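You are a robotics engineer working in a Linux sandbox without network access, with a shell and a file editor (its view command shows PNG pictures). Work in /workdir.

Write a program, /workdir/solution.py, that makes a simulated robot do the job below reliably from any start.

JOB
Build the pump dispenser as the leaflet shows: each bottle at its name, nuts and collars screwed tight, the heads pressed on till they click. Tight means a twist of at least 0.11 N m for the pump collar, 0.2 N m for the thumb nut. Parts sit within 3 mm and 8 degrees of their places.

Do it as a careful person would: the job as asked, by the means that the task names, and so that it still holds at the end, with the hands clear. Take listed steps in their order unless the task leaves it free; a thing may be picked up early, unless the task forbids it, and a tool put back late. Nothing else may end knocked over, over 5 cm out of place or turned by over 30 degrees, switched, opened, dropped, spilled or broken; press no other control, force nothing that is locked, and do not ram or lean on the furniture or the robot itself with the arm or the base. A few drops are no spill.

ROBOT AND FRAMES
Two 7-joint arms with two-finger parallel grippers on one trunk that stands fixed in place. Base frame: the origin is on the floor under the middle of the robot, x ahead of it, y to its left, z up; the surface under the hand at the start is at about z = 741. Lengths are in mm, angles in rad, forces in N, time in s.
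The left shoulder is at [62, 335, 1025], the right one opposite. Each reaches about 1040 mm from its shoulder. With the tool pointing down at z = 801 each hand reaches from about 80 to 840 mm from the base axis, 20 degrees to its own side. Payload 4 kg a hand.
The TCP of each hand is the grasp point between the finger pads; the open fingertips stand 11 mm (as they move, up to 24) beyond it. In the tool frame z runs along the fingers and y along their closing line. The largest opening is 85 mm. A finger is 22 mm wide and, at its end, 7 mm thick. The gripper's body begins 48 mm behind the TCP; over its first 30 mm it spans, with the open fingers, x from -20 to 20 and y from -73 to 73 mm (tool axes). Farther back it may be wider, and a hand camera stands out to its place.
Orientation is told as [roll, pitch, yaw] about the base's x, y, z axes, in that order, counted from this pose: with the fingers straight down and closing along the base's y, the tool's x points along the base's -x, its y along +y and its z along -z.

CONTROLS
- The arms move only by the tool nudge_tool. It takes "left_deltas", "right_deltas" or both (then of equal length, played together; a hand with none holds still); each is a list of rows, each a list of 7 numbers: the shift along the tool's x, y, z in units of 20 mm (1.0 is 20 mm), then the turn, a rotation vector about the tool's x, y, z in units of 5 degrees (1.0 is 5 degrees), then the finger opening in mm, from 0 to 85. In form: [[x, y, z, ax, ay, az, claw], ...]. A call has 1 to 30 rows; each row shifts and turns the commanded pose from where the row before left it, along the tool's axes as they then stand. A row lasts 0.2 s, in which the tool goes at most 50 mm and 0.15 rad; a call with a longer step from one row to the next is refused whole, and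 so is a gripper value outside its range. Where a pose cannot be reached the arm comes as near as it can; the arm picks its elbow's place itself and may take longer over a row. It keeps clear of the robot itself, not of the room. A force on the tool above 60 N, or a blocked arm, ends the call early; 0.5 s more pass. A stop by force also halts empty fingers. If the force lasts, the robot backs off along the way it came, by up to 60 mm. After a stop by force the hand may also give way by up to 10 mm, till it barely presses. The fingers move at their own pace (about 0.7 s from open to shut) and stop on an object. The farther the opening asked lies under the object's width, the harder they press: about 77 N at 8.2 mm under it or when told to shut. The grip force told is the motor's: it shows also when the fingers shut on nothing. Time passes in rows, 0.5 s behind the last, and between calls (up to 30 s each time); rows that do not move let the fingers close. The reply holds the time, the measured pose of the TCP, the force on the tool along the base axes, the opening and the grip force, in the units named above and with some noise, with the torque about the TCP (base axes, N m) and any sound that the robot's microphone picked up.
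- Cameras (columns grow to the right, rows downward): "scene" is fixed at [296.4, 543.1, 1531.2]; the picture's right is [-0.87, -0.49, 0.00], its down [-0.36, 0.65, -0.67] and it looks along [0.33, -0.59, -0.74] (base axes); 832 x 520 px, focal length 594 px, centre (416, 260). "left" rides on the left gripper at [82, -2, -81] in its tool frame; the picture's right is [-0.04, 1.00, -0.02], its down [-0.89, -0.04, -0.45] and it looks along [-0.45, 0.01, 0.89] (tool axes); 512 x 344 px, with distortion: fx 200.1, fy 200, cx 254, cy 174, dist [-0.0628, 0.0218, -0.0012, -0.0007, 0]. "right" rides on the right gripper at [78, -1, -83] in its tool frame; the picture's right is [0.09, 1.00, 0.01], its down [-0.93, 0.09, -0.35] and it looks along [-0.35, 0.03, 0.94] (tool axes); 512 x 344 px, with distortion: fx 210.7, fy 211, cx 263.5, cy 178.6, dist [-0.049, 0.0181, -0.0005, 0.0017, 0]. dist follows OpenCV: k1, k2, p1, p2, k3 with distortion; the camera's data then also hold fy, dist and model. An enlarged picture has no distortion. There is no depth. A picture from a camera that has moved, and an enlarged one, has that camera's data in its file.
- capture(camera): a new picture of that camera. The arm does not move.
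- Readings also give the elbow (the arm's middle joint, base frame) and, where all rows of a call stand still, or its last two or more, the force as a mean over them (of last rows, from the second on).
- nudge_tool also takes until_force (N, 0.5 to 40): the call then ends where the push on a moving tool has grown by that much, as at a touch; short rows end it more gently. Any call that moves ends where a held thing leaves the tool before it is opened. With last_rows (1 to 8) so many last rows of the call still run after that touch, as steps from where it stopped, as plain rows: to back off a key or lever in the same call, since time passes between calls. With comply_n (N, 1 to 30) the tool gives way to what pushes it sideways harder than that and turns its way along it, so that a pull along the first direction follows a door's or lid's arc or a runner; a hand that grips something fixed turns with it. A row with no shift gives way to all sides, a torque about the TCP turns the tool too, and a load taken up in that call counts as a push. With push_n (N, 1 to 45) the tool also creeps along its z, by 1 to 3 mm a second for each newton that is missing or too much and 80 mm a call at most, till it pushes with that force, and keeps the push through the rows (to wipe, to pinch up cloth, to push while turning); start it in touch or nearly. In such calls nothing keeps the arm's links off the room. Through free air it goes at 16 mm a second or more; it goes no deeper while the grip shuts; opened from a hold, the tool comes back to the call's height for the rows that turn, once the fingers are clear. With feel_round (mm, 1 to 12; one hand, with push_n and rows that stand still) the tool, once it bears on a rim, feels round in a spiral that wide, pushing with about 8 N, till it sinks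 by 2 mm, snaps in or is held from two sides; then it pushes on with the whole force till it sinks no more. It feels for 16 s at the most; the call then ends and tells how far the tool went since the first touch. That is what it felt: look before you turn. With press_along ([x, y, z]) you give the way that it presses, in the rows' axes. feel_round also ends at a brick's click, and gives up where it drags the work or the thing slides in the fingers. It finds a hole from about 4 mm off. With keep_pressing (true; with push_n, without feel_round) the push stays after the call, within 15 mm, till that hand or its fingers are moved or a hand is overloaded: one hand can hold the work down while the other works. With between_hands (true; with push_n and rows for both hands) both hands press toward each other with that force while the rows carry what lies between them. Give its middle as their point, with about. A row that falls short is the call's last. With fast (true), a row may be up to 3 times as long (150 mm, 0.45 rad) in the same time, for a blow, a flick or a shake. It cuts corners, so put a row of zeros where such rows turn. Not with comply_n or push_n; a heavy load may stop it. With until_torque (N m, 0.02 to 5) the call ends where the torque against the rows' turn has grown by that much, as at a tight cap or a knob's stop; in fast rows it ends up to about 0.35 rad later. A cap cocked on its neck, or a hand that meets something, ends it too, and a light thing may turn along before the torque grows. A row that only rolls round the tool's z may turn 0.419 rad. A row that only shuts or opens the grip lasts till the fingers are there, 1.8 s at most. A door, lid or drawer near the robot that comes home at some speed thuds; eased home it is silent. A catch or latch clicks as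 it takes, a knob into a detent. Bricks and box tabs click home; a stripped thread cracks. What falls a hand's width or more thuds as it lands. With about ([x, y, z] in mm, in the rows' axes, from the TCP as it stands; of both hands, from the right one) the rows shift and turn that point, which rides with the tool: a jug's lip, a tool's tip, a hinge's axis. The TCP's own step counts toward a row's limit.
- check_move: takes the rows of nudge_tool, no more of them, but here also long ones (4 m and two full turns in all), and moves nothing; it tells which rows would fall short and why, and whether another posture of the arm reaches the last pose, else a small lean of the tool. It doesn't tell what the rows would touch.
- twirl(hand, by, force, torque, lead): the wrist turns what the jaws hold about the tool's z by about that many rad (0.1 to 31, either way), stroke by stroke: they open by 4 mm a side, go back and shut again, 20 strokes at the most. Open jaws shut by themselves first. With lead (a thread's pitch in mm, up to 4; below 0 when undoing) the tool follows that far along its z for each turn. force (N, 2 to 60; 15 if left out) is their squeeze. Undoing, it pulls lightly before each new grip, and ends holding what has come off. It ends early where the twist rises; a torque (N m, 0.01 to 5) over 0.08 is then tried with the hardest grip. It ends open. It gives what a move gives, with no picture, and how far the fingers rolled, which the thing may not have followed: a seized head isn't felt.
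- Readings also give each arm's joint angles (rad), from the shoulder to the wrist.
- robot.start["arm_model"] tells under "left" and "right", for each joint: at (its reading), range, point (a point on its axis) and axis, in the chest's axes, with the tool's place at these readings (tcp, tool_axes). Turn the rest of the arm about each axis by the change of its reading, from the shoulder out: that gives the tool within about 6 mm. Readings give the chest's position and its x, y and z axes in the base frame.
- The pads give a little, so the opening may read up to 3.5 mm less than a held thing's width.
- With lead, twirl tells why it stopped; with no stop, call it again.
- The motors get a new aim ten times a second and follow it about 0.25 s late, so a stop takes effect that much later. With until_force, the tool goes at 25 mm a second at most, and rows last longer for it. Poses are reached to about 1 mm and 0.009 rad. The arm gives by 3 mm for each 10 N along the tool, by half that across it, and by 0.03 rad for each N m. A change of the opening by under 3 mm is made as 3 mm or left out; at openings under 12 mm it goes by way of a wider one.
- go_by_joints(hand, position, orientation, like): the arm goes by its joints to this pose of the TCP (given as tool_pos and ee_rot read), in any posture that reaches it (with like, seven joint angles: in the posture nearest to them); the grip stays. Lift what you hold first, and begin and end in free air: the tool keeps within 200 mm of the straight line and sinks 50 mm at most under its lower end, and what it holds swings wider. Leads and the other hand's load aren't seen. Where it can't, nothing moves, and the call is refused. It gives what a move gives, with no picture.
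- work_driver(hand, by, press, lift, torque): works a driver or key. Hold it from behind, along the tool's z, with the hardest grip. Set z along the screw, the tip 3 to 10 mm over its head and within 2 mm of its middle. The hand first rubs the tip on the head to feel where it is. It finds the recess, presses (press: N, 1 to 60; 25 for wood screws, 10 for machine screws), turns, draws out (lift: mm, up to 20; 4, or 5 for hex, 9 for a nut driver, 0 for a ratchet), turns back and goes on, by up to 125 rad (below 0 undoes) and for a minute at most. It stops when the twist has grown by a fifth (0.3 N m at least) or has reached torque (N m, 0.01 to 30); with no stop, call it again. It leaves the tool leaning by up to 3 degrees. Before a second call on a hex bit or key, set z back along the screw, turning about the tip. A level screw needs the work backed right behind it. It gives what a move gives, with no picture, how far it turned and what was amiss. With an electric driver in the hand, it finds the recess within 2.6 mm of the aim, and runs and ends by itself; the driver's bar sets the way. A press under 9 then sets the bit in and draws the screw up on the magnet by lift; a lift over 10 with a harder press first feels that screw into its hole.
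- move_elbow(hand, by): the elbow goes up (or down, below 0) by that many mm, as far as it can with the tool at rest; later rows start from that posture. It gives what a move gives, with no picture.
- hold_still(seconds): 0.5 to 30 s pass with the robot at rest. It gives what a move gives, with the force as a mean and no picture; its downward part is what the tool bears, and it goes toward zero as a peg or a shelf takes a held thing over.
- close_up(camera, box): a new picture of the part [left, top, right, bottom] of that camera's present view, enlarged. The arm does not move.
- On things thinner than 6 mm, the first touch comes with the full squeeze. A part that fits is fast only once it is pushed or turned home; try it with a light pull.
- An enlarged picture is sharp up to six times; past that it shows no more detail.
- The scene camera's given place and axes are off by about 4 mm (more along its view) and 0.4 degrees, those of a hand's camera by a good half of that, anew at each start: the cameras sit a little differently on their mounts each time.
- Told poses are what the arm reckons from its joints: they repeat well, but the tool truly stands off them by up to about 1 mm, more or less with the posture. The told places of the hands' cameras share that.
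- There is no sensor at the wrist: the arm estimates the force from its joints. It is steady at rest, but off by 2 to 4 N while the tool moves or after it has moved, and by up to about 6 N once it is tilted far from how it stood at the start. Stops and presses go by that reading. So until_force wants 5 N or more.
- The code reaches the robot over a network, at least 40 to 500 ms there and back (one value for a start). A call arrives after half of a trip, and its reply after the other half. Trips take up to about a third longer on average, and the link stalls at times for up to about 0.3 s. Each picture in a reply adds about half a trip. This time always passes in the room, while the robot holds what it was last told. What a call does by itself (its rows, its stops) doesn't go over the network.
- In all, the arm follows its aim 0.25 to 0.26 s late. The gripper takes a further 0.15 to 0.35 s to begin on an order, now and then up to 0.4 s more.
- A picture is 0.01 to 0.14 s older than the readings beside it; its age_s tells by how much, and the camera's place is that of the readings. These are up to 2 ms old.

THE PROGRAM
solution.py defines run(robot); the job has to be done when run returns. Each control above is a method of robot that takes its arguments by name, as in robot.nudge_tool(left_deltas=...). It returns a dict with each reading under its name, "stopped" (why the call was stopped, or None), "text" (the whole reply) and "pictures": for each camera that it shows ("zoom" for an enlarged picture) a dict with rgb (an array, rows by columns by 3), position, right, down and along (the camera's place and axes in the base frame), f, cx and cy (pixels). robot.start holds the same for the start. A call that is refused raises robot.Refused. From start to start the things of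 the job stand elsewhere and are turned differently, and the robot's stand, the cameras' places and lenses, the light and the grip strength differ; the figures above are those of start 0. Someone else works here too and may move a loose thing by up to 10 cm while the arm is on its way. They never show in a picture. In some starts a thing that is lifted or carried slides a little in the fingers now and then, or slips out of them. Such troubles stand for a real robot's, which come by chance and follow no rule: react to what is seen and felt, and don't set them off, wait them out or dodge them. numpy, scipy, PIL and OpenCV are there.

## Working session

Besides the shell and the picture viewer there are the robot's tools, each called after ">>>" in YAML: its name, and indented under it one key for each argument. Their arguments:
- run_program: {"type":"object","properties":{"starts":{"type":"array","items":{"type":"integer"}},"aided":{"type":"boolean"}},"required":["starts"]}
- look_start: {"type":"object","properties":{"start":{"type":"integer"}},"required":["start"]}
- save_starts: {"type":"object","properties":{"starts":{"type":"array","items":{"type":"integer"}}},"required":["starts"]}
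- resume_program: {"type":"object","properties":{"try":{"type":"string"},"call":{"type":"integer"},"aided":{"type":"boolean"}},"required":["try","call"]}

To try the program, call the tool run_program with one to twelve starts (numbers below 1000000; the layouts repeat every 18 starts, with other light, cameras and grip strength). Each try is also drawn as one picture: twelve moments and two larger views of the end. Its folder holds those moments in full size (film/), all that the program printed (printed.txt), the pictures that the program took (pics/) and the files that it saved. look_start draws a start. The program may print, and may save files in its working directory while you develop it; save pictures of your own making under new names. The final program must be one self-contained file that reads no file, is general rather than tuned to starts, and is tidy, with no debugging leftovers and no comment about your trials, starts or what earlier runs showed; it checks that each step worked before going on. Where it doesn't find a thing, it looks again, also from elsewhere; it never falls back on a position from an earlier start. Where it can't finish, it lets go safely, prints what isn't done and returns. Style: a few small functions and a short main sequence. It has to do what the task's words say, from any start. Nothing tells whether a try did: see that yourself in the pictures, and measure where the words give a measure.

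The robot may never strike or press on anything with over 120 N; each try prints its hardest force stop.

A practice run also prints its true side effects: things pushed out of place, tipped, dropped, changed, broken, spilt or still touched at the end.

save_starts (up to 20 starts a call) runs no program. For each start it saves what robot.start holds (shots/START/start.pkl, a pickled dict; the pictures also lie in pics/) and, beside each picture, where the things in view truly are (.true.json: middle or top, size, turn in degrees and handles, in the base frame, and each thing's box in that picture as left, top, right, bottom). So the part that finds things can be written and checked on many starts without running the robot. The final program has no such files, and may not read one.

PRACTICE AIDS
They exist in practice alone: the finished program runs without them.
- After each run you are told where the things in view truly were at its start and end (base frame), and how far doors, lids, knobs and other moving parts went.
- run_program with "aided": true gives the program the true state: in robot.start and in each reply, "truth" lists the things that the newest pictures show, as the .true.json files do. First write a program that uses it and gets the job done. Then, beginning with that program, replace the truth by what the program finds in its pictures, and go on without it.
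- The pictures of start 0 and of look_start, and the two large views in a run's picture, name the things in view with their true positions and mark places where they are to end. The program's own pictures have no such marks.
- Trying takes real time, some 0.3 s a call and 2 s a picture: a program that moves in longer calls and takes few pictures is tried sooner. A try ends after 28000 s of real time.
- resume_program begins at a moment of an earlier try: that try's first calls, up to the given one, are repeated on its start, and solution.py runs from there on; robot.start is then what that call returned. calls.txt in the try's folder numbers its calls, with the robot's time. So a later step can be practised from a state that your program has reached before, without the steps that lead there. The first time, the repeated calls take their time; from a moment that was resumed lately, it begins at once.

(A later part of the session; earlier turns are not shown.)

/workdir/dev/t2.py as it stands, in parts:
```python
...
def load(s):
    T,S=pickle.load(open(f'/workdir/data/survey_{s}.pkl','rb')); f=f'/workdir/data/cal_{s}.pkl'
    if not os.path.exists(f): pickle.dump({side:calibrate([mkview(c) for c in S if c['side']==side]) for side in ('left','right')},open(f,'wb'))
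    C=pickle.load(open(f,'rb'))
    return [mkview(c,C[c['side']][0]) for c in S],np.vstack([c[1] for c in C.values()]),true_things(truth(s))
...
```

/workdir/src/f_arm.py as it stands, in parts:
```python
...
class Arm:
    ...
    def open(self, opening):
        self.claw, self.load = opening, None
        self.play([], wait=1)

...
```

```bash
cd /workdir && cat src/f_arm.py src/g_plan.py
```

```text
# ---------------------------------------------------------------- the arms

UPPER_ARM, FOREARM, WRIST, REACH = 420.8, 314.3, 309.5, 729


def glide(start, goal, step, winding=0):
    """The poses, one for each row, on the straight way to a goal, with `winding` more turns about the tool's z."""
    change = inverse(start) @ goal
    swing = np.cross((0, 0, 1), change[:3, 2])
    swing = unit(swing) * np.arctan2(length(swing), change[2, 2])
    twist = turn_of(frame(turn=-swing) @ change)[2] + 2 * np.pi * winding
    rows = int(np.ceil(max(1, length(change[:3, 3]) / step, np.hypot(length(swing), twist) / 0.14)))
    return [start @ frame(change[:3, 3] * t, swing * t) @ frame(turn=(0, 0, twist * t))
            for t in np.arange(1, rows + 1) / rows]


class Arm:
    """One arm with its gripper and camera. `load` is the thing that it holds, posed in the tool frame."""

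    def __init__(self, robot, side):
        self.robot, self.side, self.sign = robot, side, 1 if side == "left" else -1
        self.shoulder = np.array([60, 330 * self.sign, 1025])
        self.home = hand_pose((400, 480 * self.sign, 1030), 0)
        self.claw, self.load, self.mount_error = 85, None, np.eye(4)
        self.read(robot.start)
        self.lens = robot.start["pictures"][side]
        self.mount = inverse(self.pose) @ View(self.lens, self.mount_error).told

    def read(self, reply):
        self.pose = frame(reply[self.side + "_tool_pos"],
                          Rotation.from_euler("xyz", reply[self.side + "_ee_rot"]).as_rotvec()) @ np.diag([-1, 1, -1, 1])
        self.width, self.push = reply[self.side + "_gripper_width"], reply[self.side + "_force"][2]
        self.twist, self.roll = reply[self.side + "_moment"][2], self.sign * reply[self.side + "_joint angles"][6]
        return reply

    @property
    def held(self):
        return self.load.posed(self.pose @ self.load.pose)

    @property
    def grips(self):
        return self.load is not None and -4.5 < self.width - width_of(self.load) < 3

    def posture(self, poses):
        """For tool poses, with the elbow up: the wrist's distance from the shoulder, its bend and its roll."""
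        wrist = poses[..., :3, 3] - WRIST * poses[..., :3, 2] - self.shoulder
        reach, way = length(wrist), unit(wrist)
        angle = np.arccos(np.clip((FOREARM ** 2 + reach ** 2 - UPPER_ARM ** 2) / (2 * FOREARM * reach), -1, 1))[..., None]
        forearm = way * np.cos(angle) - unit((0, 0, 1) - way * way[..., 2:]) * np.sin(angle)
        x, y, z = np.einsum("...i,...ij->j...", forearm, poses[..., :3, :3])
        return reach, np.arccos(np.clip(z, -1, 1)), -np.arctan2(y, x)

    def strain(self, poses):
        """How awkward tool poses are: 0 if easy, infinite if out of reach."""
        reach, bend, roll = self.posture(poses)
        strain = (np.maximum(reach - 690, 0) / 40) ** 2 + (roll / 2.5) ** 2 + (np.maximum(0.6 - bend, 0) / 0.3) ** 2
        return np.where((reach > REACH) | (reach < 280) | (bend > 1.97), np.inf, strain)

    def within_reach(self, pose):
        """The pose, drawn in on its level as far as is needed to reach it."""
        inward = unit((self.shoulder - pose[:3, 3]) * (1, 1, 0))
        tries = np.repeat([pose], 50, 0)
        tries[:, :3, 3] += np.outer(np.arange(50) * 5, inward)
        return tries[np.isfinite(self.strain(tries)).argmax()]

    def winding(self, goal):
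        """The whole turns to add on the way to a goal so that the wrist keeps off its stops."""
        rolls = np.unwrap(self.posture(np.array([self.pose] + glide(self.pose, goal, 40)))[2])
        roll = self.roll + rolls[-1] - rolls[0]
        return -int(np.sign(roll)) if abs(roll) > max(np.pi, abs(self.roll) + 0.2) else 0

    def play(self, poses, wait=0, **stops):
        """Goes through the poses and rests for `wait` rows. Gives the last reply."""
        steps = [inverse(a) @ b for a, b in zip([self.pose] + poses, poses)] + [np.eye(4)] * wait
        rows = [np.r_[step[:3, 3] / 20, np.degrees(turn_of(step)) / 5, self.claw].tolist() for step in steps]
        for first in range(0, len(rows), 30):
            reply = self.read(self.robot.nudge_tool(**{self.side + "_deltas": rows[first:first + 30]}, **stops))
            if self.load and not self.grips:
                raise Trouble(f"the {self.load.kind} is no longer held")
            if reply["stopped"]:
                if not stops:
                    raise Trouble(reply["stopped"])
                break
        return reply

    def move(self, goal, step=20, wait=0, **stops):
        return self.play(glide(self.pose, goal, step), wait, **stops)

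    def settle(self, goal):
        """Takes up what the joints' friction has left of the way to a goal."""
        for _ in range(2):
            if length(goal[:3, 3] - self.pose[:3, 3]) > 0.5 or length(turn_of(inverse(goal) @ self.pose)) > 0.006:
                self.move(goal, 10, wait=2)

    def feel_to(self, goal, force=6):
        """Goes gently towards a goal. Tells whether it touched something."""
        return bool(self.move(goal, 4, until_force=force)["stopped"])

    def open(self, opening):
        self.claw, self.load = opening, None
        self.play([], wait=1)

    def shut(self):
        self.claw = 0
        self.play([], wait=1)

    def look(self, spot=None, field=None):
        """The whole view of the camera, or an enlarged one that is `field` mm high round a spot."""
        if spot is None:
            picture = self.robot.capture(camera=self.side)["pictures"][self.side]
        else:
            picture = self.robot.close_up(camera=self.side, box=self.box_round(spot, field))["pictures"]["zoom"]
        view = View(picture, self.mount_error)
        for low, high in hand_boxes(min(self.width, 85))[:5]:
            margin = np.sign(high - low) * 2.5
            view.hide(apply(self.pose, list(itertools.product(*zip(low - margin * (1, 0.4, 1), high + margin)))))
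        return view

    def box_round(self, spot, field):
        local = apply(inverse(self.pose @ self.mount), spot)
        flat, size = local[:2] / local[2], np.array(np.shape(self.lens["rgb"])[1::-1])
        flat *= 1 + self.lens["dist"][0] * (flat @ flat) + self.lens["dist"][1] * (flat @ flat) ** 2
        half = size / 2 * np.clip(field * self.lens["f"] / local[2] / size[1], 1 / 6, 0.8)
        middle = np.clip(flat * self.lens["f"] + (self.lens["cx"], self.lens["cy"]), half, size - half)
        return [int(value) for value in np.r_[middle - half, middle + half]]


# ---------------------------------------------------------------- planning

TILTS = np.radians([-30, -20, -10, 0, 10, 20, 30, 38, 45, 52])
SPARE = 16  # how much wider than a part the fingers open
Plan = namedtuple("Plan", "arm grip goal")


class Bench:
    """What is known of the room: the arms, the table, the things by name, and the seats of the fitted ones."""

    def __init__(self, robot):
        self.arms = [Arm(robot, side) for side in ("left", "right")]
        self.things, self.seats, self.missing, self.failed = {}, {}, set(), []
        self.table, self.scale, self.bar_rest = 760.0, 1.0, None

    def others(self, *names):
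        return [thing for name, thing in self.things.items() if name not in names and name not in self.missing]

    def seat(self, kind, place, above=0.0):
        return self.things["stand"].pose @ frame(np.multiply((place, 0, PARTS[kind].seat + above), self.scale))

    def fitted(self, name, thing):
        self.things[name], self.seats[name] = thing, inverse(self.things["stand"].pose) @ thing.pose
        self.missing.discard(name)

    def move_stand(self, pose):
        for name, seat in [("stand", np.eye(4)), *self.seats.items()]:
            self.things[name] = self.things[name].posed(pose @ seat)

    def gaps(self, poses, points, others, floor=0.0):
        """For each tool pose, how far the points that ride with the tool keep from the things and the table."""
        points = points @ np.transpose(poses, (0, 2, 1))[:, :3, :3] + np.array(poses)[:, None, :3, 3]
        return np.min([points[..., 2].min(1) - self.table - floor] + [thing.gap(points) for thing in others], 0)


def cheapest(options, costs, extra):
    """The option whose cost and extra cost are least together, and that sum; or None."""
    best, least = None, np.inf
    for number in np.argsort(costs):
        if costs[number] >= least - 0.2:
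            break
        cost = costs[number] + extra(options[number])
        if cost < least:
            best, least = options[number], cost
    return best, least


def crowding(bench, pose, opening, others):
    """How tight it is for the hand to come down to a pose: 0 with room to spare, infinite if it would touch."""
    gap = bench.gaps([raised(pose, z) for z in (0, 15, 40)], hand_points(opening), others).min()
    repeats = sum(length(apply(inverse(pose) @ tried, (40, 0, 0)) - (40, 0, 0)) < 25 for tried in bench.failed)
    return (max(7 - gap, 0) / 4) ** 2 + 1.5 * repeats if gap > 0.4 else np.inf


def easiest(bench, choices, opening, others):
    """Of some pairs of an arm and a pose, the best to work in."""
    choice = cheapest(choices, [arm.strain(pose) for arm, pose in choices],
                      lambda choice: crowding(bench, choice[1], opening, others))[0]
    if choice is None:
        raise Trouble("no hand can get there")
    return choice


def direct_plan(bench, thing, goals, others):
    """The best arm, grip and goal to take a thing to one of the goals in one go, and its cost; or None."""
    part, lying = PARTS[thing.kind], thing.lean > 0.5 or goals[0][2, 2] < 0.9
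    ways = np.array(list(itertools.product(np.radians(part.sides), TILTS[:7] if thing.kind == "bar" else TILTS,
                                           (0, 3, 6) if lying else (0,))))
    grips = np.array([grip_on(thing, *way) for way in ways])
    poses = np.array([thing.pose, *goals])[:, None] @ grips
    strains = np.array([(arm.strain(poses) + arm.strain(raised(poses, part.entry + 15))) / 2 for arm in bench.arms])
    costs = strains[:, :1] + strains[:, 1:] + (ways[:, 1] / 0.6) ** 2 + ways[:, 2] / 3
    options = np.argwhere(np.isfinite(costs))
    tight = lru_cache(None)(lambda where, grip: crowding(bench, poses[where, grip], width_of(thing) + SPARE, others))

    def extra(option):
        at_start = tight(0, option[2])
        return at_start if np.isinf(at_start) else at_start + tight(option[1] + 1, option[2])

    best, cost = cheapest(options, costs[tuple(options.T)], extra)
    return None if best is None else Plan(bench.arms[best[0]], grips[best[2]], goals[best[1]]), cost


def free_spot(bench, others):
    """A clear spot on the table, within easy reach of both arms."""
    spots = np.mgrid[440:620:10, -260:260:10, 0:1].reshape(3, -1).T + (0, 0, bench.table)
    room = np.min([thing.gap(spots[:, None] + (0, 0, 5), 90) for thing in others], 0)
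    room = np.minimum(room, length(spots - bench.bar_rest) - 60)
    return spots[(room - 0.2 * length(spots[:, :2] - (520, 0))).argmax()]


def plan_for(bench, name, goals):
    """How to take a thing to one of the goals or, if no grip allows that, to a better place on the table first."""
    thing, others = bench.things[name], bench.others(name)
    plan, cost = direct_plan(bench, thing, goals, others)
    if plan:
        return plan, True
    spot = free_spot(bench, others)
    stops = [upright(spot, yaw) for yaw in np.radians(ANY[::2])]
    ahead = [wrapped(heading(stop[:, 0]) - heading(goal[:, 0])) for stop in stops for goal in goals]
    ahead = np.abs(ahead).reshape(len(stops), -1).min(1)
    for limit in (0.6, 1.2, 2.0):
        plan = direct_plan(bench, thing, [stop for stop, turn in zip(stops, ahead) if turn < limit], others)[0]
        if plan and thing.kind != "pump":
            return plan, False
    raise Trouble(f"no hand can take the {name}")


def carried_points(arm):
    points = hand_points(round(min(max(arm.width, arm.claw), 85)))
    return np.vstack([points, arm.load.point(skin(arm.load.kind))]) if arm.load else points


def route(bench, arm, goal):
    """A short way to the goal on which the hand and its load keep well clear of everything."""
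    points, others, winding = carried_points(arm), bench.others(), arm.winding(goal)
    ends = np.array([arm.pose, goal])
    end_gaps = bench.gaps(ends, points, others, 12)

    def corner(pose, rise, back):
        return arm.within_reach(shifted(pose, (-back, 0, ends[:, 2, 3].max() + rise - pose[2, 3])))

    def way(corners, step):
        legs = zip([arm.pose] + corners, corners + [goal], [0, winding, 0] if corners else [winding])
        return [pose for start, end, turns in legs for pose in glide(start, end, step, turns) + [end]]

    def risk(corners):
        poses = np.array(way(corners, 12))
        wanted = np.minimum((end_gaps + 0.15 * length(poses[:, None, :3, 3] - ends[:, :3, 3])).min(1) - 1, 22)
        gaps = bench.gaps(poses, points, others, 12)
        return (np.maximum(wanted - gaps, 0) ** 2).sum() / 200 if gaps.min() > min(3, end_gaps.min() - 1) else np.inf

    options = [[]] + [[corner(arm.pose, rise, first), corner(goal, rise, second)]
                      for rise in (0, 25, 50, 85, 120, 160, 210) for first in (0, 90) for second in (0, 90)]
    lengths = [length(np.diff([pose[:3, 3] for pose in [arm.pose, *corners, goal]], axis=0)).sum() for corners in options]
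    corners = cheapest(options, np.divide(lengths, 300), risk)[0]
    if corners is None:
        raise Trouble("there is no clear way for the hand")
    return way(corners, 35)


def go(bench, arm, goal, wait=0):
    """Takes a hand to a pose, with the other one out of its way."""
    for other in bench.arms:
        if other is not arm and length((other.pose - other.home)[:3, 3]) > 20:
            other.play(route(bench, other, other.home))
    arm.play(route(bench, arm, goal), wait)


def lookout(bench, arm, pose, rise):
    """A clear pose at least `rise` above the given one, from which the camera looks past the fingers at that."""
    slope = max(-pose[2, 2], 0.5)
    poses = [arm.within_reach(pose @ frame((-25, 0, -(rise + more + 25 * pose[2, 0]) / slope)))
             for more in range(0, 160, 10)]
    return poses[np.minimum(bench.gaps(poses, carried_points(arm), bench.others()), 15).argmax()]


def screwing_poses(thing):
    return np.array([upright(thing.at) @ grip_on(thing, side, 0) for side in np.radians(ANY)])


def overreach(bench, poses):
    """For poses of the stand, by how much its nuts and collars lie beyond the reach of an upright hand."""
    wrists = [(x * bench.scale, 0, z * bench.scale + WRIST) for places, z in ((POSTS, 175), (POCKETS, 192)) for x in places]
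    wrists = np.array([apply(pose, wrists) for pose in poses])
    return np.min([length(wrists - arm.shoulder) for arm in bench.arms], 0).max(1) - REACH


def better_stand_pose(bench):
    """The least move that brings the stand within reach without pushing other things."""
    stand, loose = bench.things["stand"], bench.others("stand", "leaflet", *bench.seats)
    moves = np.array(list(itertools.product(range(-160, 1, 4), range(-48, 49, 8), range(-24, 25, 3))))
    poses = [upright(stand.at + (x, y, 0), stand.yaw + np.radians(yaw)) for x, y, yaw in moves]
    costs = length(moves * (1, 1, 1.5)) / 10 + np.where(overreach(bench, poses) > -6, np.inf, 0)
    points = np.vstack([thing.point(skin(thing.kind)) for thing in loose] + [(0, 0, 0)])

    def pushing(pose):
        return max(12 - min(stand.posed(step).gap(points) for step in glide(stand.pose, pose, 15)), 0) / 3

    pose = cheapest(poses, costs, pushing)[0]
    if pose is None:
        raise Trouble("the stand is too far away")
    return pose
```

```bash
cd /workdir && cat dev/lib.py dev/t1.py dev/t2.py dev/sim_plan.py dev/arm0.py dev/exp_base.py dev/exp11.py dev/e13.py dev/e12.py; ls runs | tail -8; cat shots/3/*.true.json | head -c 2500; ls shots/3
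```

```text
import glob,pickle,time,sys
for _f in sorted(glob.glob('/workdir/src/*.py')): exec(compile(open(_f).read(),_f,'exec'))
np.set_printoptions(precision=2,suppress=True,linewidth=200)
def draw(view,things,k=1,others=(),col=(0,255,0)):
    im=cv2.resize((255*(view.rgb/255.)**.75).astype('u1')[:,:,::-1].copy(),None,fx=k,fy=k,interpolation=cv2.INTER_CUBIC)
    for t in things:
        p,w=shown_edges(view,t,others)
        for u in (view.project(t.point(p))+.5)*k-.5: cv2.circle(im,tuple(np.round(u).astype(int)),0,col,-1)
    return im
def tile(ims,cols,out='/tmp/a.png',k=1):
    h=max(i.shape[0] for i in ims); w=max(i.shape[1] for i in ims); M=np.zeros((h*((len(ims)+cols-1)//cols),w*cols,3),'u1')
    for n,i in enumerate(ims): M[n//cols*h:n//cols*h+i.shape[0],n%cols*w:n%cols*w+i.shape[1]]=i
    cv2.imwrite(out,cv2.resize(M,None,fx=k,fy=k,interpolation=cv2.INTER_AREA))
def mkview(c,e=np.eye(4)):
    v=View(c,e)
    for lo,hi in hand_boxes(c['width'])[:5]:
        m=np.sign(hi-lo)*3; v.hide(apply(c['tool'],list(itertools.product(*zip(lo-m,hi+m)))))
    return v
sys.path.insert(0,'/workdir/dev'); from tr import truth
NAMES={'stand':'stand','bottle':'bottle','bar':'bar','nut':'nut','pump':'dip','collar':'collar','head':'head','rack':'rack'}
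def true_things(T):
    k=[t for t in T if 'stand' in t['name']][0]['size'][0]/270; out=[]
    for t in T:
        kind=[a for a,b in NAMES.items() if b in t['name']][0]
        p=upright([*t['centre'][:2],t['centre'][2]-t['size'][2]/2],np.radians(t['yaw']))
        if kind=='head': p=p@frame((0,12.25*k,0))
        out.append(Thing(kind,p,k))
    return out
__name__='x'; exec(open('/workdir/dev/t2.py').read())
for s in sys.argv[1:] or ALL:
    V,P,TT=load(s); t0=time.time()
    st,sh=find_stand(V); k=st.scale; z=st.at[2]; lf=find_leaflet(P[P[:,2]>z+15])
    print(s,st.at-TT[0].at,'k %.4f %.4f'%(k,TT[0].scale),'share %.2f'%sh,'t %.1f'%(time.time()-t0),end=' ')
    taken=[st,lf]
    for kind,foot,n in [('bar',11*k,1),('pump',12*k,3),('rack',0,1),('bottle',0,3),('collar',0,3),('nut',0,2),('head',0,3)]:
        F=find(Thing(kind,upright((0,0,z+foot)),k),V,n+1,[t for t in taken if kind!='rack' or t.kind!='pump']); taken+=[f[0] for f in F[:n]]; out=[]
        for c,sh in F:
            t=min((t for t in TT if t.kind==(kind if kind!='rack' else 'pump')),key=lambda t:length((c.at-t.at)[:2]))
            dy=wrapped(c.yaw-t.yaw) if kind=='head' else wrapped(2*(c.yaw-t.yaw))/2 if kind in('bar','bottle') else 0
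            out.append('%s%.2f%s'%('' if length((c.at-t.at)[:2])<3 else 'x',sh,'Y%d'%np.degrees(dy) if abs(dy)>.06 else ''))
        print('|',kind,*out,end=' ')
    print('t %.0f'%(time.time()-t0),flush=True)
exec(open('/workdir/dev/lib.py').read())
import os
def load(s):
    T,S=pickle.load(open(f'/workdir/data/survey_{s}.pkl','rb')); f=f'/workdir/data/cal_{s}.pkl'
    if not os.path.exists(f): pickle.dump({side:calibrate([mkview(c) for c in S if c['side']==side]) for side in ('left','right')},open(f,'wb'))
    C=pickle.load(open(f,'rb'))
    return [mkview(c,C[c['side']][0]) for c in S],np.vstack([c[1] for c in C.values()]),true_things(truth(s))
ALL=[18,19,20,3,4,5,6,7,8,9,10,11]
if __name__=='__main__':
  for s in ALL:
    V,P,TT=load(s); z=TT[0].at[2]; P=P[P[:,2]>z+15]
    rng=np.random.default_rng(0); tri=P[rng.integers(len(P),size=(300,3))]; N=unit(np.cross(tri[:,1]-tri[:,0],tri[:,2]-tri[:,0]))
    on=abs(N@P.T-(N*tri[:,0]).sum(1)[:,None])<3; on[length(N)<.5]=0; Q=P[on[on.sum(1).argmax()]]
    n=np.linalg.svd(Q-Q.mean(0),full_matrices=False)[2][2]; n*=np.sign(n[2]); x=unit(np.cross((0,0,1),n)); y=np.cross(n,x)
    c=Q.mean(0); c=c-y*(c[2]-z)/y[2]; u=(Q-c)@x; v=(Q-c)@y
    print(s,len(P),len(Q),'lean %.0f yaw %.0f'%(np.degrees(np.arcsin(n[2])),np.degrees(heading(-n))),c+x*np.percentile(u,[.5,99.5]).mean(),np.percentile(u,[0,.5,99.5,100]),np.percentile(v,[99.5,100]),'stand',TT[0].at[:2])
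exec(open('/workdir/dev/lib.py').read())
class Fake:
    def __init__(s,n): s.start=pickle.load(open(f'/workdir/shots/{n}/start.pkl','rb'))
def bench_for(n):
    b=Bench(Fake(n)); TT=true_things(truth(n)); st=[t for t in TT if t.kind=='stand'][0]; b.table=st.at[2]; b.scale=st.scale; b.things['stand']=st
    for kind in PARTS:
        for i,t in enumerate(sorted((t for t in TT if t.kind==kind),key=lambda t:-t.at[1])):
            if kind not in('bar','pump'): t=t.posed(raised(t.pose,b.table-t.at[2]))
            b.things[f'{kind} {i+1}']=t
    p=[t.at for t in TT if t.kind=='pump']; b.things['rack']=Thing('rack',upright((*np.mean(p,0)[:2],b.table),heading(p[0]-p[1])),b.scale); b.bar_rest=b.things['bar 1'].at
    return b
if __name__=='__main__':
  for n in map(int,sys.argv[1:]):
    b=bench_for(n); st=b.things['stand']; t0=time.time(); o=overreach(b,[st.pose])[0]; print(n,'over %.0f'%o,end=' ')
    if o>0:
        p=better_stand_pose(b); b.move_stand(p); print('move',(p[:2,3]-st.at[:2]).round(),'%.0f'%np.degrees(b.things['stand'].yaw-st.yaw),'gap %.0f'%min(b.things['stand'].gap(t.point(skin(t.kind))) for t in b.others('stand')),end=' ')
    for kind,part in PARTS.items():
        print('|',kind,end=' ')
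        for i,x in enumerate(part.places):
            name=f'{kind} {i+1}'
            if name not in b.things: continue
            if kind=='bottle': x=part.places[(i+n)%3]
            goals=[b.seat(kind,x,part.stroke)@upright((0,0,0),a) for a in np.radians(part.turns)]
            for _ in range(3):
                try: plan,direct=plan_for(b,name,goals)
                except Trouble as e: print('FAIL',end=' '); break
                print('%s%d%s'%(plan.arm.side[0],round(np.degrees(np.arcsin(plan.grip[2,0]))),'' if direct else '>'),end=' ')
                b.things[name]=b.things[name].posed(plan.goal)
                if direct: break
            b.fitted(name,b.things[name].posed(raised(goals[0],-part.stroke*b.scale)))
    print('t %.0f'%(time.time()-t0),flush=True)
import pickle,time
class Arm:
    def __init__(s, robot, side):
        s.robot, s.side = robot, side; s.sign = 1 if side=='left' else -1
        s.shoulder=np.array([60,330*s.sign,1025.]); s.read(robot.start); s.claw=85; s.error=np.eye(4)
    def read(s,r):
        s.r=r; s.pose=np.eye(4); s.pose[:3,3]=r[s.side+'_tool_pos']; s.pose[:3,:3]=Rotation.from_euler('xyz',r[s.side+'_ee_rot']).as_matrix()@np.diag([-1,1,-1.])
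        s.width=r[s.side+'_gripper_width']; s.force=np.array(r[s.side+'_force']); s.q=np.array(r[s.side+'_joint angles']); return r
    def rows(s,goal,step):
        a=s.pose; rel=inverse(a)@goal
        sw=np.cross([0,0,1],rel[:3,2]); sw=unit(sw)*np.arctan2(length(sw),rel[2,2])
        tw=turn_of(frame(turn=-sw)@rel)[2]
        q7=s.sign*s.q[6]+heading(goal[:3,3]-s.shoulder)-heading(a[:3,3]-s.shoulder)
        tw=wrapped(q7+tw)-q7
        n=int(np.ceil(max(1,length(rel[:3,3])/step,np.hypot(length(sw),tw)/.14)))
        P=[frame(rel[:3,3]*t,sw*t)@frame(turn=(0,0,tw*t)) for t in np.linspace(0,1,n+1)]
        S=[inverse(p)@q for p,q in zip(P,P[1:])]
        return [[*map(float,d[:3,3]/20),*map(float,np.degrees(turn_of(d))/5),s.claw] for d in S]
    def send(s,rows,**kw):
        for i in range(0,len(rows),30):
            r=s.read(s.robot.nudge_tool(**{s.side+'_deltas':rows[i:i+30]},**kw))
            if r['stopped']: break
        return r
    def move(s,goal,step=40,wait=0,**kw):
        r=s.send(s.rows(goal,step)+[[0]*6+[s.claw]]*wait,**kw)
        if 'out of reach' in r['text']: print('short',s.side,goal[:3,3].round(),[l for l in r['text'].split('\n') if 'out of' in l][0][-90:])
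        return r
    def grip(s,w):
        s.claw=float(w); return s.send([[0]*6+[s.claw]])
    def shot(s):
        c=s.robot.capture(camera=s.side)['pictures'][s.side]; s.last=c; c.update(side=s.side,tool=s.pose,width=s.width); s.mount=inverse(s.pose)@View(c,np.eye(4)).told; return c
    def zoom(s,P,size):
        c=s.last; d=apply(inverse(s.pose@s.mount),P); x=d[:2]/d[2]; r2=x@x; u,v=x*c['f']*(1+c['dist'][0]*r2+c['dist'][1]*r2*r2)+[c['cx'],c['cy']]
        h=float(np.clip(size*c['f']/d[2],58,344))/2; w=h*512/344; u=np.clip(u,w,512-w); v=np.clip(v,h,344-h)
        z=s.robot.close_up(camera=s.side,box=[int(u-w),int(v-h),int(u+w),int(v+h)])['pictures']['zoom']; z.update(side=s.side,tool=s.pose,width=s.width); return z
SURVEY=[((470,260,1020),2.3,-.1),((560,120,1010),1.3,0),((640,60,1020),.45,.55),((740,130,1020),.1,.7),((700,330,1010),-.1,.5),((480,380,1000),0,.4),((470,130,980),.2,.4),((620,260,1000),-1.5,0),((620,200,1000),-2.0,0.05)]
def survey(A):
    out=[]
    for (x,y,z),yaw,tilt in SURVEY:
        A.move(hand_pose((x,y*A.sign,z),-yaw*A.sign,tilt),wait=5); out.append(A.shot())
    return out
def park(A): A.move(hand_pose((400,470*A.sign,1030),0))
np.set_printoptions(precision=2,suppress=True,linewidth=200)
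def say(A,label):
    r=A.r; t=r['text']
    extra=[l for l in t.split('\n') if l and not any(l.startswith(p) for p in ('time_s','left_','right_','chest','left joints','right joints','stopped in'))]
    print(label,'t%.0f'%r['time_s'],A.pose[:3,3],'w',A.width,'g',r[A.side+'_grip_force'],'F',A.force,'M',r[A.side+'_moment'],(r['stopped'] or '')[:90],extra)
def tru(robot,*names):
    for t in robot.capture(camera='scene')['truth']:
        if any(n in t['name'] for n in names) and (t['centre'][2]>790 or 'all' in names): print('   true',t['name'],t['centre'],t['yaw'],t['tilt'],t['foot_top_z'],{k:v for k,v in t.items() if k not in('name','centre','yaw','tilt','foot_top_z','box','size')})
def outward(A,p): return heading(p-A.shoulder)
def settle(A,goal):
    A.move(goal,wait=3)
    if length(A.pose[:3,3]-goal[:3,3])>.3: A.move(goal,wait=3)
def take(A,t,z,yaw,tilt,opening,width=0):
    g=hand_pose(t.point((0,0,z)),yaw,tilt); A.claw=float(opening)
    A.move(shifted(A.pose,(0,0,max(0,1040-A.pose[2,3]))))
    A.move(shifted(g,(0,0,1040-g[2,3]))); settle(A,raised(g,50)); A.move(g,step=10,wait=2); say(A,'at'); A.grip(width); A.send([[0]*6+[A.claw]]*3); say(A,'shut')
    held=inverse(A.pose)@t.pose
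    A.move(raised(g,30),step=10); A.move(shifted(g,(0,0,1040-g[2,3])),wait=3); say(A,'up')
    return held
ERR= {'left': [[0.999999, 0.000446, 0.001005, -1.582368], [-0.000447, 0.999999, 0.001591, -1.380596], [-0.001004, -0.001592, 0.999998, 4.603888], [0.0, 0.0, 0.0, 1.0]], 'right': [[0.999997, 2e-06, 0.002312, -1.063204], [9e-06, 0.999989, -0.004791, -1.20638], [-0.002312, 0.004791, 0.999986, -2.275615], [0.0, 0.0, 0.0, 1.0]]}
TH={"stand":Thing("stand",upright([699.81, 57.05, 734.06],-1.5322),1.0620),"shampoo":Thing("bottle",upright([723.2, 358.76, 734.99],2.0625),1.0620),"pump0":Thing("pump",upright([772.96, -193.15, 747.8],-0.4783),1.0620),"conditioner":Thing("bottle",upright([633.28, 257.61, 734.73],2.1339),1.0620),"pump1":Thing("pump",upright([775.84, -244.13, 747.94],1.7490),1.0620),"body":Thing("bottle",upright([729.34, 456.55, 734.75],-1.2138),1.0620),"pump2":Thing("pump",upright([778.68, -294.87, 747.88],2.0152),1.0620),"bar0":Thing("bar",upright([480.26, 105.34, 746.62],-1.3273),1.0620),"collar0":Thing("collar",upright([653.27, -135.65, 734.74],-1.5429),1.0620),"head0":Thing("head",upright([507.28, -131.26, 735.73],-0.8466),1.0620),"collar1":Thing("collar",upright([693.09, -215.16, 735.02],-1.0542),1.0620),"head1":Thing("head",upright([666.72, 348.2, 735.11],-1.9374),1.0620),"collar2":Thing("collar",upright([684.29, -330.18, 734.45],-1.8668),1.0620),"head2":Thing("head",upright([602.83, -151.4, 735.01],-1.3363),1.0620),"nut0":Thing("nut",upright([570.83, 295.85, 735.21],-1.7732),1.0620),"nut1":Thing("nut",upright([478.27, -244.28, 734.79],-1.7871),1.0620)}
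def yaws(robot,*names):
    return [(t['name'][-6:],t['centre'],t['yaw'],t['tilt']) for t in robot.capture(camera='scene')['truth'] if any(n in t['name'] for n in names) and t['centre'][2]>790]
def tw(robot,A,name,**kw):
    t0=A.r['time_s']; r=A.read(robot.twirl(hand=A.side,**kw)); A.claw=A.width
    print(kw,'%.0fs'%(r['time_s']-t0),A.pose[:3,3],r.get('fingers rolled'),r.get('strokes'),(r['stopped'] or '')[-36:],yaws(robot,name,'stand'),[l for l in r['text'].split('\n') if 'sound' in l or 'heard' in l])
def rel(robot,name):
    y=yaws(robot,name,'stand','condi'); return '%d/%d/%d'%((y[-1][2]-y[1][2])%360-180,(y[1][2]-y[0][2])%360-180,y[0][2])
def curve(robot,A,name,steps,push):
    A.grip(0); A.send([[0,0,push/80,0,0,0,0]]*4+[[0]*6+[0]]*3); say(A,'pushed'); o=[]
    for deg in steps:
        A.send([[0,0,0,0,0,deg/5,0]]+[[0]*6+[0]]); m=A.r[A.side+'_moment'][2]
        o.append('%.2f@%s%s'%(m,rel(robot,name),' CRACK' if 'heard' in A.r['text'] else ''))
        if 'crack' in A.r['text']: break
    print(*o); A.send([[0,0,-push/80,0,0,0,0]]*4); A.grip(50)
def run(robot):
    L=Arm(robot,'left'); R=Arm(robot,'right'); st=TH['stand']; k=st.scale
    L.claw=50.; L.send([[0,0,0,0,0,-4,50]]*5)
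    curve(robot,L,'collar',[-2]*8+[2]*16+[-1]*14,0)
    tw(robot,L,'collar',by=31,force=15,torque=.2,lead=3.2)
    L.send([[0,0,0,0,0,-4,50]]*3)
    curve(robot,L,'collar',[-1]*14+[1]*16,0)
    L.move(raised(L.pose,50)); L.move(hand_pose(st.point((0,-70,125)),st.yaw+np.pi/2,.1)+0) if 0 else None
    L.move(shifted(L.pose,(-110,0,0))); L.move(hand_pose(st.point((0,-70,85)),st.yaw+np.pi/2,1.25),wait=3); L.shot(); L.zoom(st.point((0,0,135)),70); park(L)
def yaws(robot,*names):
    return [(t['name'][-6:],t['centre'],t['yaw'],t['tilt']) for t in robot.capture(camera='scene')['truth'] if any(n in t['name'] for n in names) and t['centre'][2]>790]
def tw(robot,A,name,**kw):
    t0=A.r['time_s']; r=A.read(robot.twirl(hand=A.side,**kw)); A.claw=A.width
    print(kw,'%.0fs'%(r['time_s']-t0),A.pose[:3,3],r.get('fingers rolled'),r.get('strokes'),(r['stopped'] or '')[-36:],yaws(robot,name,'stand'),[l for l in r['text'].split('\n') if 'sound' in l or 'heard' in l])
def rel(robot,name):
    y=yaws(robot,name,'stand'); return '%d/%d'%(y[-1][2]-y[0][2],y[0][2])
def curve(robot,A,name,steps,push):
    A.grip(0); A.send([[0,0,push/80,0,0,0,0]]*4+[[0]*6+[0]]*3); say(A,'pushed'); o=[]
    for deg in steps:
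        A.send([[0,0,0,0,0,deg/5,0]]+[[0]*6+[0]]); m=A.r[A.side+'_moment'][2]
        o.append('%.2f@%s%s'%(m,rel(robot,name),' CRACK' if 'heard' in A.r['text'] else ''))
        if 'crack' in A.r['text']: break
    print(*o); A.send([[0,0,-push/80,0,0,0,0]]*4); A.grip(50)
def run(robot):
    L=Arm(robot,'left'); R=Arm(robot,'right'); st=TH['stand']; k=st.scale
    L.claw=50.; L.send([[0,0,0,0,0,-4,50]]*5)
    for tq in (.2,.3):
        curve(robot,L,'collar',[-20]*3,0)
        tw(robot,L,'collar',by=31,force=15,torque=tq,lead=3.2)
        L.send([[0,0,0,0,0,-4,50]]*3)
        curve(robot,L,'collar',[-.5]*9,0)
    curve(robot,L,'collar',[1]*12,0)
    curve(robot,L,'collar',[-.5]*9,0)
    L.move(raised(L.pose,55)); st=st.posed(upright(st.at,np.radians(yaws(robot,'stand')[0][2]))); G=hand_pose(st.point((-116,0,116.5+25)),-.4); L.move(shifted(L.pose,(-40,20,15))); L.move(raised(G,70)); settle(L,G)
    curve(robot,L,'nut',[-1]*5+[4]*22,24)
017_start11
018_start11
019_start11
020_start11
021_start11
022_start11
023_start11
024_start11
pics
start.pklcat: 'shots/3/*.true.json': No such file or directory
```

View /workdir/start0/pics/000_scene.png

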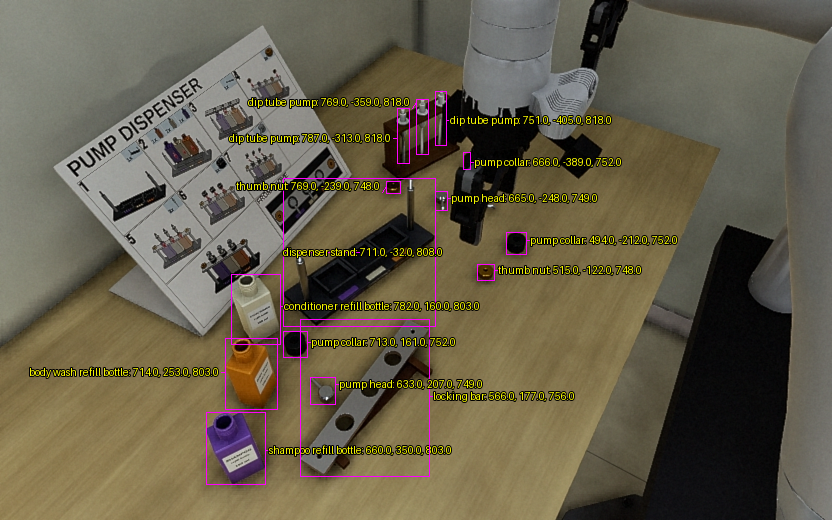

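```bash
cd /workdir && cat dev/tr.py; ls shots/3/pics; head -c 1200 shots/3/pics/*scene*.true.json; echo; ls runs/024_start11; head -20 runs/024_start11/calls.txt; cat dev/e1.py dev/e4.py dev/e7.py dev/e8.py; python3 -c "
import pickle
s=pickle.load(open('shots/3/start.pkl','rb')); print(s.keys()); print(s['pictures']['left'].keys()); print(s['text'][:600])"; nproc
```

```text
import json,glob
def truth(s):
    seen={}
    for f in glob.glob(f'/workdir/shots/{s}/pics/*.true.json'):
        for t in json.load(open(f))['things']:
            seen[(t['name'],tuple(t['centre']))]=t
    return list(seen.values())
000_left.json
000_left.png
000_left.true.json
000_right.json
000_right.png
000_right.true.json
000_scene.json
000_scene.png
000_scene.true.json
{"time_s": 0.0, "things": [{"name": "dispenser stand", "centre": [720.0, -83.0, 804.0], "size": [286.0, 90.0, 137.0], "yaw": -100.0, "tilt": 0, "foot_top_z": [736.0, 873.0], "box": [311, 170, 419, 312]}, {"name": "shampoo refill bottle", "centre": [648.0, 239.0, 799.0], "size": [49.0, 40.0, 127.0], "yaw": -68.0, "tilt": 0, "foot_top_z": [736.0, 863.0], "box": [316, 361, 350, 417]}, {"name": "dip tube pump", "centre": [765.0, -317.0, 815.0], "size": [24.0, 24.0, 132.0], "yaw": 87.0, "tilt": 0, "foot_top_z": [749.0, 881.0], "box": [380, 129, 391, 143]}, {"name": "conditioner refill bottle", "centre": [741.0, 176.0, 799.0], "size": [49.0, 40.0, 127.0], "yaw": 75.0, "tilt": 0, "foot_top_z": [736.0, 863.0], "box": [276, 311, 321, 370]}, {"name": "dip tube pump", "centre": [766.0, -368.0, 815.0], "size": [24.0, 24.0, 132.0], "yaw": 14.0, "tilt": 0, "foot_top_z": [749.0, 881.0], "box": [387, 116, 398, 163]}, {"name": "body wash refill bottle", "centre": [816.0, 129.0, 799.0], "size": [49.0, 40.0, 127.0], "yaw": 91.0, "tilt": 0, "foot_top_z":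 [736.0, 863.0], "box": [252, 278, 293, 335]}, {"name": "dip tube pump", "centre": [767.0, -419.0, 815.0], "size": [24.0, 24.0, 132.0], "yaw": -177.0,
calls.txt
film
film.png
pics
printed.txt
solution.py
1 5.2 s nudge_tool
2 6.4 s nudge_tool
3 11.8 s nudge_tool
4 13.8 s nudge_tool
5 15.2 s nudge_tool
6 17.4 s nudge_tool
7 19.3 s nudge_tool
8 20.4 s nudge_tool
9 21.6 s nudge_tool
10 23.8 s nudge_tool
11 25.7 s nudge_tool
12 27.7 s nudge_tool
13 29.1 s nudge_tool
14 29.1 s capture
15 29.3 s close_up
16 32.4 s nudge_tool
17 34.0 s hold_still
18 35.1 s nudge_tool
19 36.1 s nudge_tool
20 36.2 s capture
def run(robot):
    L=Arm(robot,'left'); R=Arm(robot,'right'); park(R)
    st=TH['stand']
    for name,x in (('conditioner',0),('shampoo',-60),('body',60)):
        b=TH[name]; goal=st.pose@frame((x*st.scale,0,13*st.scale))
        if abs(wrapped(b.yaw-st.yaw))>np.pi/2: b=b.posed(b.pose@frame(turn=(0,0,np.pi)))
        yaw=outward(L,goal[:3,3])+wrapped(b.yaw-st.yaw)
        held=take(L,b,119,yaw,.35,45)
        G=goal@inverse(held)
        L.move(shifted(G,(0,0,1040-G[2,3]))); settle(L,raised(G,25)); say(L,'over')
        L.shot(); L.zoom(goal[:3,3]+(0,0,70),160)
        L.move(raised(G,-4),step=3,until_force=8); say(L,'down'); print('goal z',G[2,3])
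        L.read(robot.hold_still(seconds=1)); say(L,'still')
        L.grip(45); say(L,'open'); L.move(raised(L.pose,60)); tru(robot,name,'stand'); print('want',goal[:3,3])
def screw(robot,A,kind,tq,lead):
    for i in range(5):
        A.read(robot.twirl(hand=A.side,by=31,force=15,torque=tq,lead=lead)); say(A,'twirl'); tru(robot,kind)
        if A.r['stopped']: break
    A.claw=A.width
def run(robot):
    L=Arm(robot,'left'); R=Arm(robot,'right'); L.claw=42.5
    st=TH['stand']; k=st.scale
    for tq in (.4,.5,.7,1,1.4):
        L.read(robot.twirl(hand='left',by=3,force=15,torque=tq,lead=1)); say(L,'twirl %g'%tq); tru(robot,'nut')
    L.claw=L.width
    L.move(raised(L.pose,60)); park(L)
    b=TH['pump0']; goal=st.pose@frame((60*k,0,37*k))
    yaw=outward(R,goal[:3,3]); b=b.posed(upright(b.at,st.yaw))
    held=take(R,b,126,yaw,.2,35)
    G=goal@inverse(held)
    R.move(shifted(G,(0,0,1040-G[2,3]))); settle(R,raised(G,112)); say(R,'over')
    R.shot(); R.zoom(goal[:3,3]+(0,0,150),130)
    R.move(raised(G,-4),step=5,until_force=6); say(R,'down'); print('goal z',G[2,3])
    R.grip(35); say(R,'open'); R.move(raised(R.pose,50)); tru(robot,'dip'); print('want',goal[:3,3])
    b=TH['collar1']; goal=st.pose@frame((60*k,0,117.5*k))
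    held=take(R,b,28,0,0,55)
    G=hand_pose(goal[:3,3]+(0,0,28*k),yaw)
    R.move(shifted(G,(0,0,960-G[2,3]))); settle(R,raised(G,55)); say(R,'over')
    R.shot(); R.zoom(goal[:3,3]+(0,0,50),70)
    R.move(raised(G,-2),step=3,until_force=6); say(R,'down'); print('goal z',G[2,3])
    R.read(robot.hold_still(seconds=1)); say(R,'still'); tru(robot,'collar')
def yaws(robot,*names):
    return [(t['name'][-6:],t['centre'],t['yaw'],t['tilt']) for t in robot.capture(camera='scene')['truth'] if any(n in t['name'] for n in names) and t['centre'][2]>790]
def tw(robot,A,name,**kw):
    t0=A.r['time_s']; r=A.read(robot.twirl(hand=A.side,**kw)); A.claw=A.width
    print(kw,'%.0fs'%(r['time_s']-t0),A.pose[:3,3],r.get('fingers rolled'),r.get('strokes'),(r['stopped'] or '')[-36:],yaws(robot,name,'stand'),[l for l in r['text'].split('\n') if 'sound' in l or 'heard' in l])
def run(robot):
    L=Arm(robot,'left'); R=Arm(robot,'right'); L.claw=42.5
    st=TH['stand']; k=st.scale
    L.move(raised(L.pose,60)); park(L)
    b=TH['pump0']; goal=st.pose@frame((0,0,37*k))
    yaw=outward(R,goal[:3,3]); b=b.posed(upright(b.at,st.yaw))
    held=take(R,b,126,yaw,.3,35)
    G=goal@inverse(held)
    R.move(shifted(G,(0,0,1040-G[2,3]))); settle(R,raised(G,112)); say(R,'over')
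    R.shot(); R.zoom(goal[:3,3]+(0,0,150),130)
    R.move(raised(G,-4),step=5,until_force=6); say(R,'down'); print('goal z',G[2,3])
    R.grip(35); say(R,'open'); R.move(raised(R.pose,50)); print(yaws(robot,'dip')[0]); print('want',goal[:3,3])
    b=TH['collar0']; goal=st.pose@frame((0,0,117.5*k)); b=b.posed(upright(b.at,st.yaw))
    held=take(R,b,28,yaw,.3,55)
    G=goal@inverse(held)
    R.move(shifted(G,(0,0,1000-G[2,3]))); settle(R,raised(G,55)); say(R,'over')
    R.shot(); R.zoom(goal[:3,3]+(0,0,50),70)
    R.move(raised(G,-2),step=3,until_force=6); say(R,'down'); print('goal z',G[2,3])
    print(yaws(robot,'collar')); R.grip(48); R.move(raised(R.pose,50)); print(yaws(robot,'collar')); R.zoom(goal[:3,3]+(0,0,20),70); park(R)
    G=hand_pose(goal[:3,3]+(0,0,28*k+6),st.yaw); L.claw=48.
    L.move(raised(G,50)); settle(L,G); say(L,'at')
    tw(robot,L,'collar',by=31,force=15,torque=.06,lead=3)
    for tq in (.08,.11,.15,.2,.25): tw(robot,L,'collar',by=1,force=15,torque=tq,lead=3)
    L.move(raised(G,50),wait=3); L.shot(); L.zoom(goal[:3,3]+(0,0,20),70); park(L)
def yaws(robot,*names):
    return [(t['name'][-6:],t['centre'],t['yaw'],t['tilt']) for t in robot.capture(camera='scene')['truth'] if any(n in t['name'] for n in names) and t['centre'][2]>790]
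def tw(robot,A,name,**kw):
    t0=A.r['time_s']; r=A.read(robot.twirl(hand=A.side,**kw)); A.claw=A.width
    print(kw,'%.0fs'%(r['time_s']-t0),A.pose[:3,3],r.get('fingers rolled'),r.get('strokes'),(r['stopped'] or '')[-36:],yaws(robot,name,'stand'),[l for l in r['text'].split('\n') if 'sound' in l or 'heard' in l])
def run(robot):
    L=Arm(robot,'left'); R=Arm(robot,'right'); L.claw=42.5
    st=TH['stand']; k=st.scale
    R.claw=35.; yaw=outward(R,st.at)
    b=TH['collar0']; goal=st.pose@frame((0,0,117.5*k)); b=b.posed(upright(b.at,st.yaw))
    held=take(R,b,28,yaw,.3,55)
    if R.width<20:
        b=TH['collar2']; b=b.posed(upright(b.at,st.yaw)); held=take(R,b,28,yaw,.3,55)
    G=goal@inverse(held)
    R.move(shifted(G,(0,0,1000-G[2,3]))); settle(R,raised(G,55)); say(R,'over')
    R.shot(); R.zoom(goal[:3,3]+(0,0,50),70)
    R.move(raised(G,-2),step=3,until_force=6); say(R,'down'); print('goal z',G[2,3])
    print(yaws(robot,'collar')); R.grip(48); R.move(raised(R.pose,50)); print(yaws(robot,'collar')); R.zoom(goal[:3,3]+(0,0,20),70); park(R)
    G=hand_pose(goal[:3,3]+(0,0,28*k+6),st.yaw); L.claw=48.
    L.move(raised(G,50)); settle(L,G); say(L,'at')
    tw(robot,L,'collar',by=31,force=15,torque=.06,lead=3)
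    for tq in (.08,.11,.15,.2,.25): tw(robot,L,'collar',by=1,force=15,torque=tq,lead=3)
    L.move(raised(G,50),wait=3); L.shot(); L.zoom(goal[:3,3]+(0,0,20),70); park(L)

    b=TH['head2']; goal=st.pose@frame((0,0,155*k))
    held=take(R,b,24,yaw+wrapped(b.yaw-st.yaw),.3,45)
    G=goal@inverse(held)
    R.move(shifted(G,(0,0,1000-G[2,3]))); settle(R,raised(G,15)); say(R,'over')
    R.shot(); R.zoom(goal[:3,3]+(0,0,10),50)
    R.move(raised(G,-2),step=2,until_force=6); say(R,'down'); print('goal z',G[2,3]); print(yaws(robot,'head'))
    R.zoom(goal[:3,3]+(0,0,10),50)
dict_keys(['stopped', 'text', 'time_s', 'left_tool_pos', 'left_ee_rot', 'left_force', 'left_moment', 'left_gripper_width', 'left_grip_force', 'left_joint angles', 'left_elbow', 'right_tool_pos', 'right_ee_rot', 'right_force', 'right_moment', 'right_gripper_width', 'right_grip_force', 'right_joint angles', 'right_elbow', 'chest position', 'chest axes', 'pictures', 'arm_model'])
dict_keys(['position', 'right', 'down', 'along', 'f', 'cx', 'cy', 'fy', 'dist', 'model', 'age_s', 'rgb'])
time_s: 0.0
left_tool_pos: [375.0, 27.9, 1016.6]
left_ee_rot: [0.0, 0.0, -0.002]
left_force: [0.0, 0.0, 0.0]
left_moment: [0.0, 0.0, 0.0]
left_gripper_width: 85.2
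left_grip_force: 0.2
left_joint angles: [0.463, 0.367, -0.424, 1.539, 0.155, 1.269, 2.234]
left_elbow: [195.1, 269.0, 1419.2]
right_tool_pos: [491.7, -442.3, 1005.9]
right_ee_rot: [0.0, 0.0, -0.002]
right_force: [0.0, 0.0, 0.0]
right_moment: [0.0, 0.0, 0.0]
right_gripper_width: 85.2
right_grip_force: 0.0
right_joint angles: [0.456, 0.527, 1.129, 1.569, -0.485, 1.354, -2.416]
right_elbow: [259.0, -242.9, 1385.0]
chest position: [0.0, 
2
```

```bash
cd /workdir && sed -i "s/('pump',12\*k,3),('rack',0,1),/('pump',12*k,3),/" dev/t1.py && (timeout 560 python3 dev/t1.py 18 19 20 3 4 5 > /tmp/t1a.txt 2>&1 & timeout 560 python3 dev/t1.py 6 7 8 9 10 11 > /tmp/t1b.txt 2>&1; wait; cat /tmp/t1a.txt /tmp/t1b.txt)
```

```text
18 [ 1.37  0.52 -0.71] k 1.0371 1.0333 share 0.67 t 14.7 | bar 0.81 | pump 0.59 0.53 0.52 x0.24 | bottle 0.72 0.71 0.64 x0.20Y-77 | collar 0.79 0.64 0.48 x0.32 | nut 0.67 0.66 x0.34 | head 0.54 0.52 0.49 x0.23Y-57 t 45
19 [-0.27 -0.16  0.54] k 0.9265 0.9259 share 0.75 t 14.0 | bar 0.76 | pump 0.63 0.62 0.61 x0.24 | bottle 0.79 0.78 0.76 x0.19Y-84 | collar 0.87 0.86 0.85 x0.32 | nut 0.85 0.78 x0.35 | head 0.54 0.53 0.49 x0.25Y-70 t 41
20 [ 0.6  0.6 -1.1] k 1.0720 1.0704 share 0.75 t 13.6 | bar 0.52 | pump 0.62 0.60 0.60 x0.22 | bottle 0.63 0.55 0.51 x0.20Y60 | collar 0.79 0.76 0.66 x0.31 | nut 0.83 0.75 x0.39 | head 0.59 0.56 0.45 x0.24Y-70 t 44
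3 [ 0.49 -0.09  0.56] k 1.0591 1.0593 share 0.74 t 14.7 | bar 0.83 | pump 0.65 0.65 0.61 x0.29 | bottle 0.81 0.80 0.69 x0.21Y47 | collar 0.87 0.82 0.76 x0.34 | nut 0.85 0.83 x0.27 | head 0.56 0.56 0.51 x0.23Y-143 t 45
4 [ 1.06 -0.23 -0.23] k 1.0637 1.0630 share 0.77 t 14.6 | bar 0.54 | pump 0.69 0.68 0.68 x0.20 | bottle 0.77 0.75 0.74 x0.12Y58 | collar 0.88 0.85 0.77 x0.38 | nut 0.79 0.73 x0.35 | head 0.61 0.58 0.58 x0.21Y85 t 46
5 [-0.88  0.45 -0.52] k 1.0138 1.0111 share 0.72 t 14.5 | bar 0.55 | pump 0.60 0.54 0.49 x0.24 | bottle 0.61 0.57 0.55 x0.17Y71 | collar 0.72 0.69 0.69 x0.32 | nut 0.78 0.78 x0.38 | head 0.58 0.57 0.53 x0.22Y-51 t 45
6 [ 0.8  -0.83  0.06] k 1.0752 1.0704 share 0.67 t 14.5 | bar 0.89 | pump 0.61 0.60 0.58 x0.22 | bottle 0.91 0.73 0.71 x0.21Y-37 | collar 0.87 0.83 0.81 x0.39 | nut 0.90 0.85 x0.34 | head 0.67 0.57 0.57 x0.26Y29 t 44
7 [-0.7   0.5  -0.22] k 0.9611 0.9593 share 0.78 t 13.8 | bar 0.79 | pump 0.72 0.66 0.64 x0.25 | bottle 0.76 0.74 0.70 x0.24Y59 | collar 0.88 0.82 0.75 x0.37 | nut 0.87 0.85 x0.35 | head 0.61 0.58 0.52 x0.24Y-67 t 40
8 [-0.05  0.16  0.26] k 0.9646 0.9630 share 0.74 t 14.1 | bar 0.72 | pump 0.61 0.58 0.58 x0.23 | bottle 0.80 0.68 0.59 x0.13Y47 | collar 0.74 0.69 0.68 x0.38 | nut 0.84 0.81 x0.33 | head 0.65 0.61 0.57 x0.28Y83 t 43
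9 [ 0.51  0.1  -1.48] k 1.0330 1.0333 share 0.77 t 14.6 | bar 0.60 | pump 0.64 0.63 0.63 x0.21 | bottle 0.76 0.71 0.62 x0.15Y55 | collar 0.83 0.78 0.71 x0.36 | nut 0.84 0.80 x0.37 | head 0.60 0.53 0.51 x0.24Y-94 t 44
10 [-0.74  0.13 -1.08] k 0.9424 0.9407 share 0.71 t 14.4 | bar 0.94 | pump 0.57 0.55 0.54 x0.24 | bottle 0.71 0.69 0.63 x0.19Y46 | collar 0.69 0.66 0.62 x0.37 | nut 0.85 0.71 x0.24 | head 0.58 0.55 0.54 x0.30Y179 t 45
11 [-0.16  0.95 -1.42] k 1.0620 1.0630 share 0.75 t 14.8 | bar 0.78 | pump 0.63 0.60 0.57 x0.23 | bottle 0.81 0.71 0.70 x0.17Y43 | collar 0.85 0.82 0.76 x0.34 | nut 0.82 0.81 x0.32 | head 0.56 0.54 0.52 x0.22Y112 t 46
```

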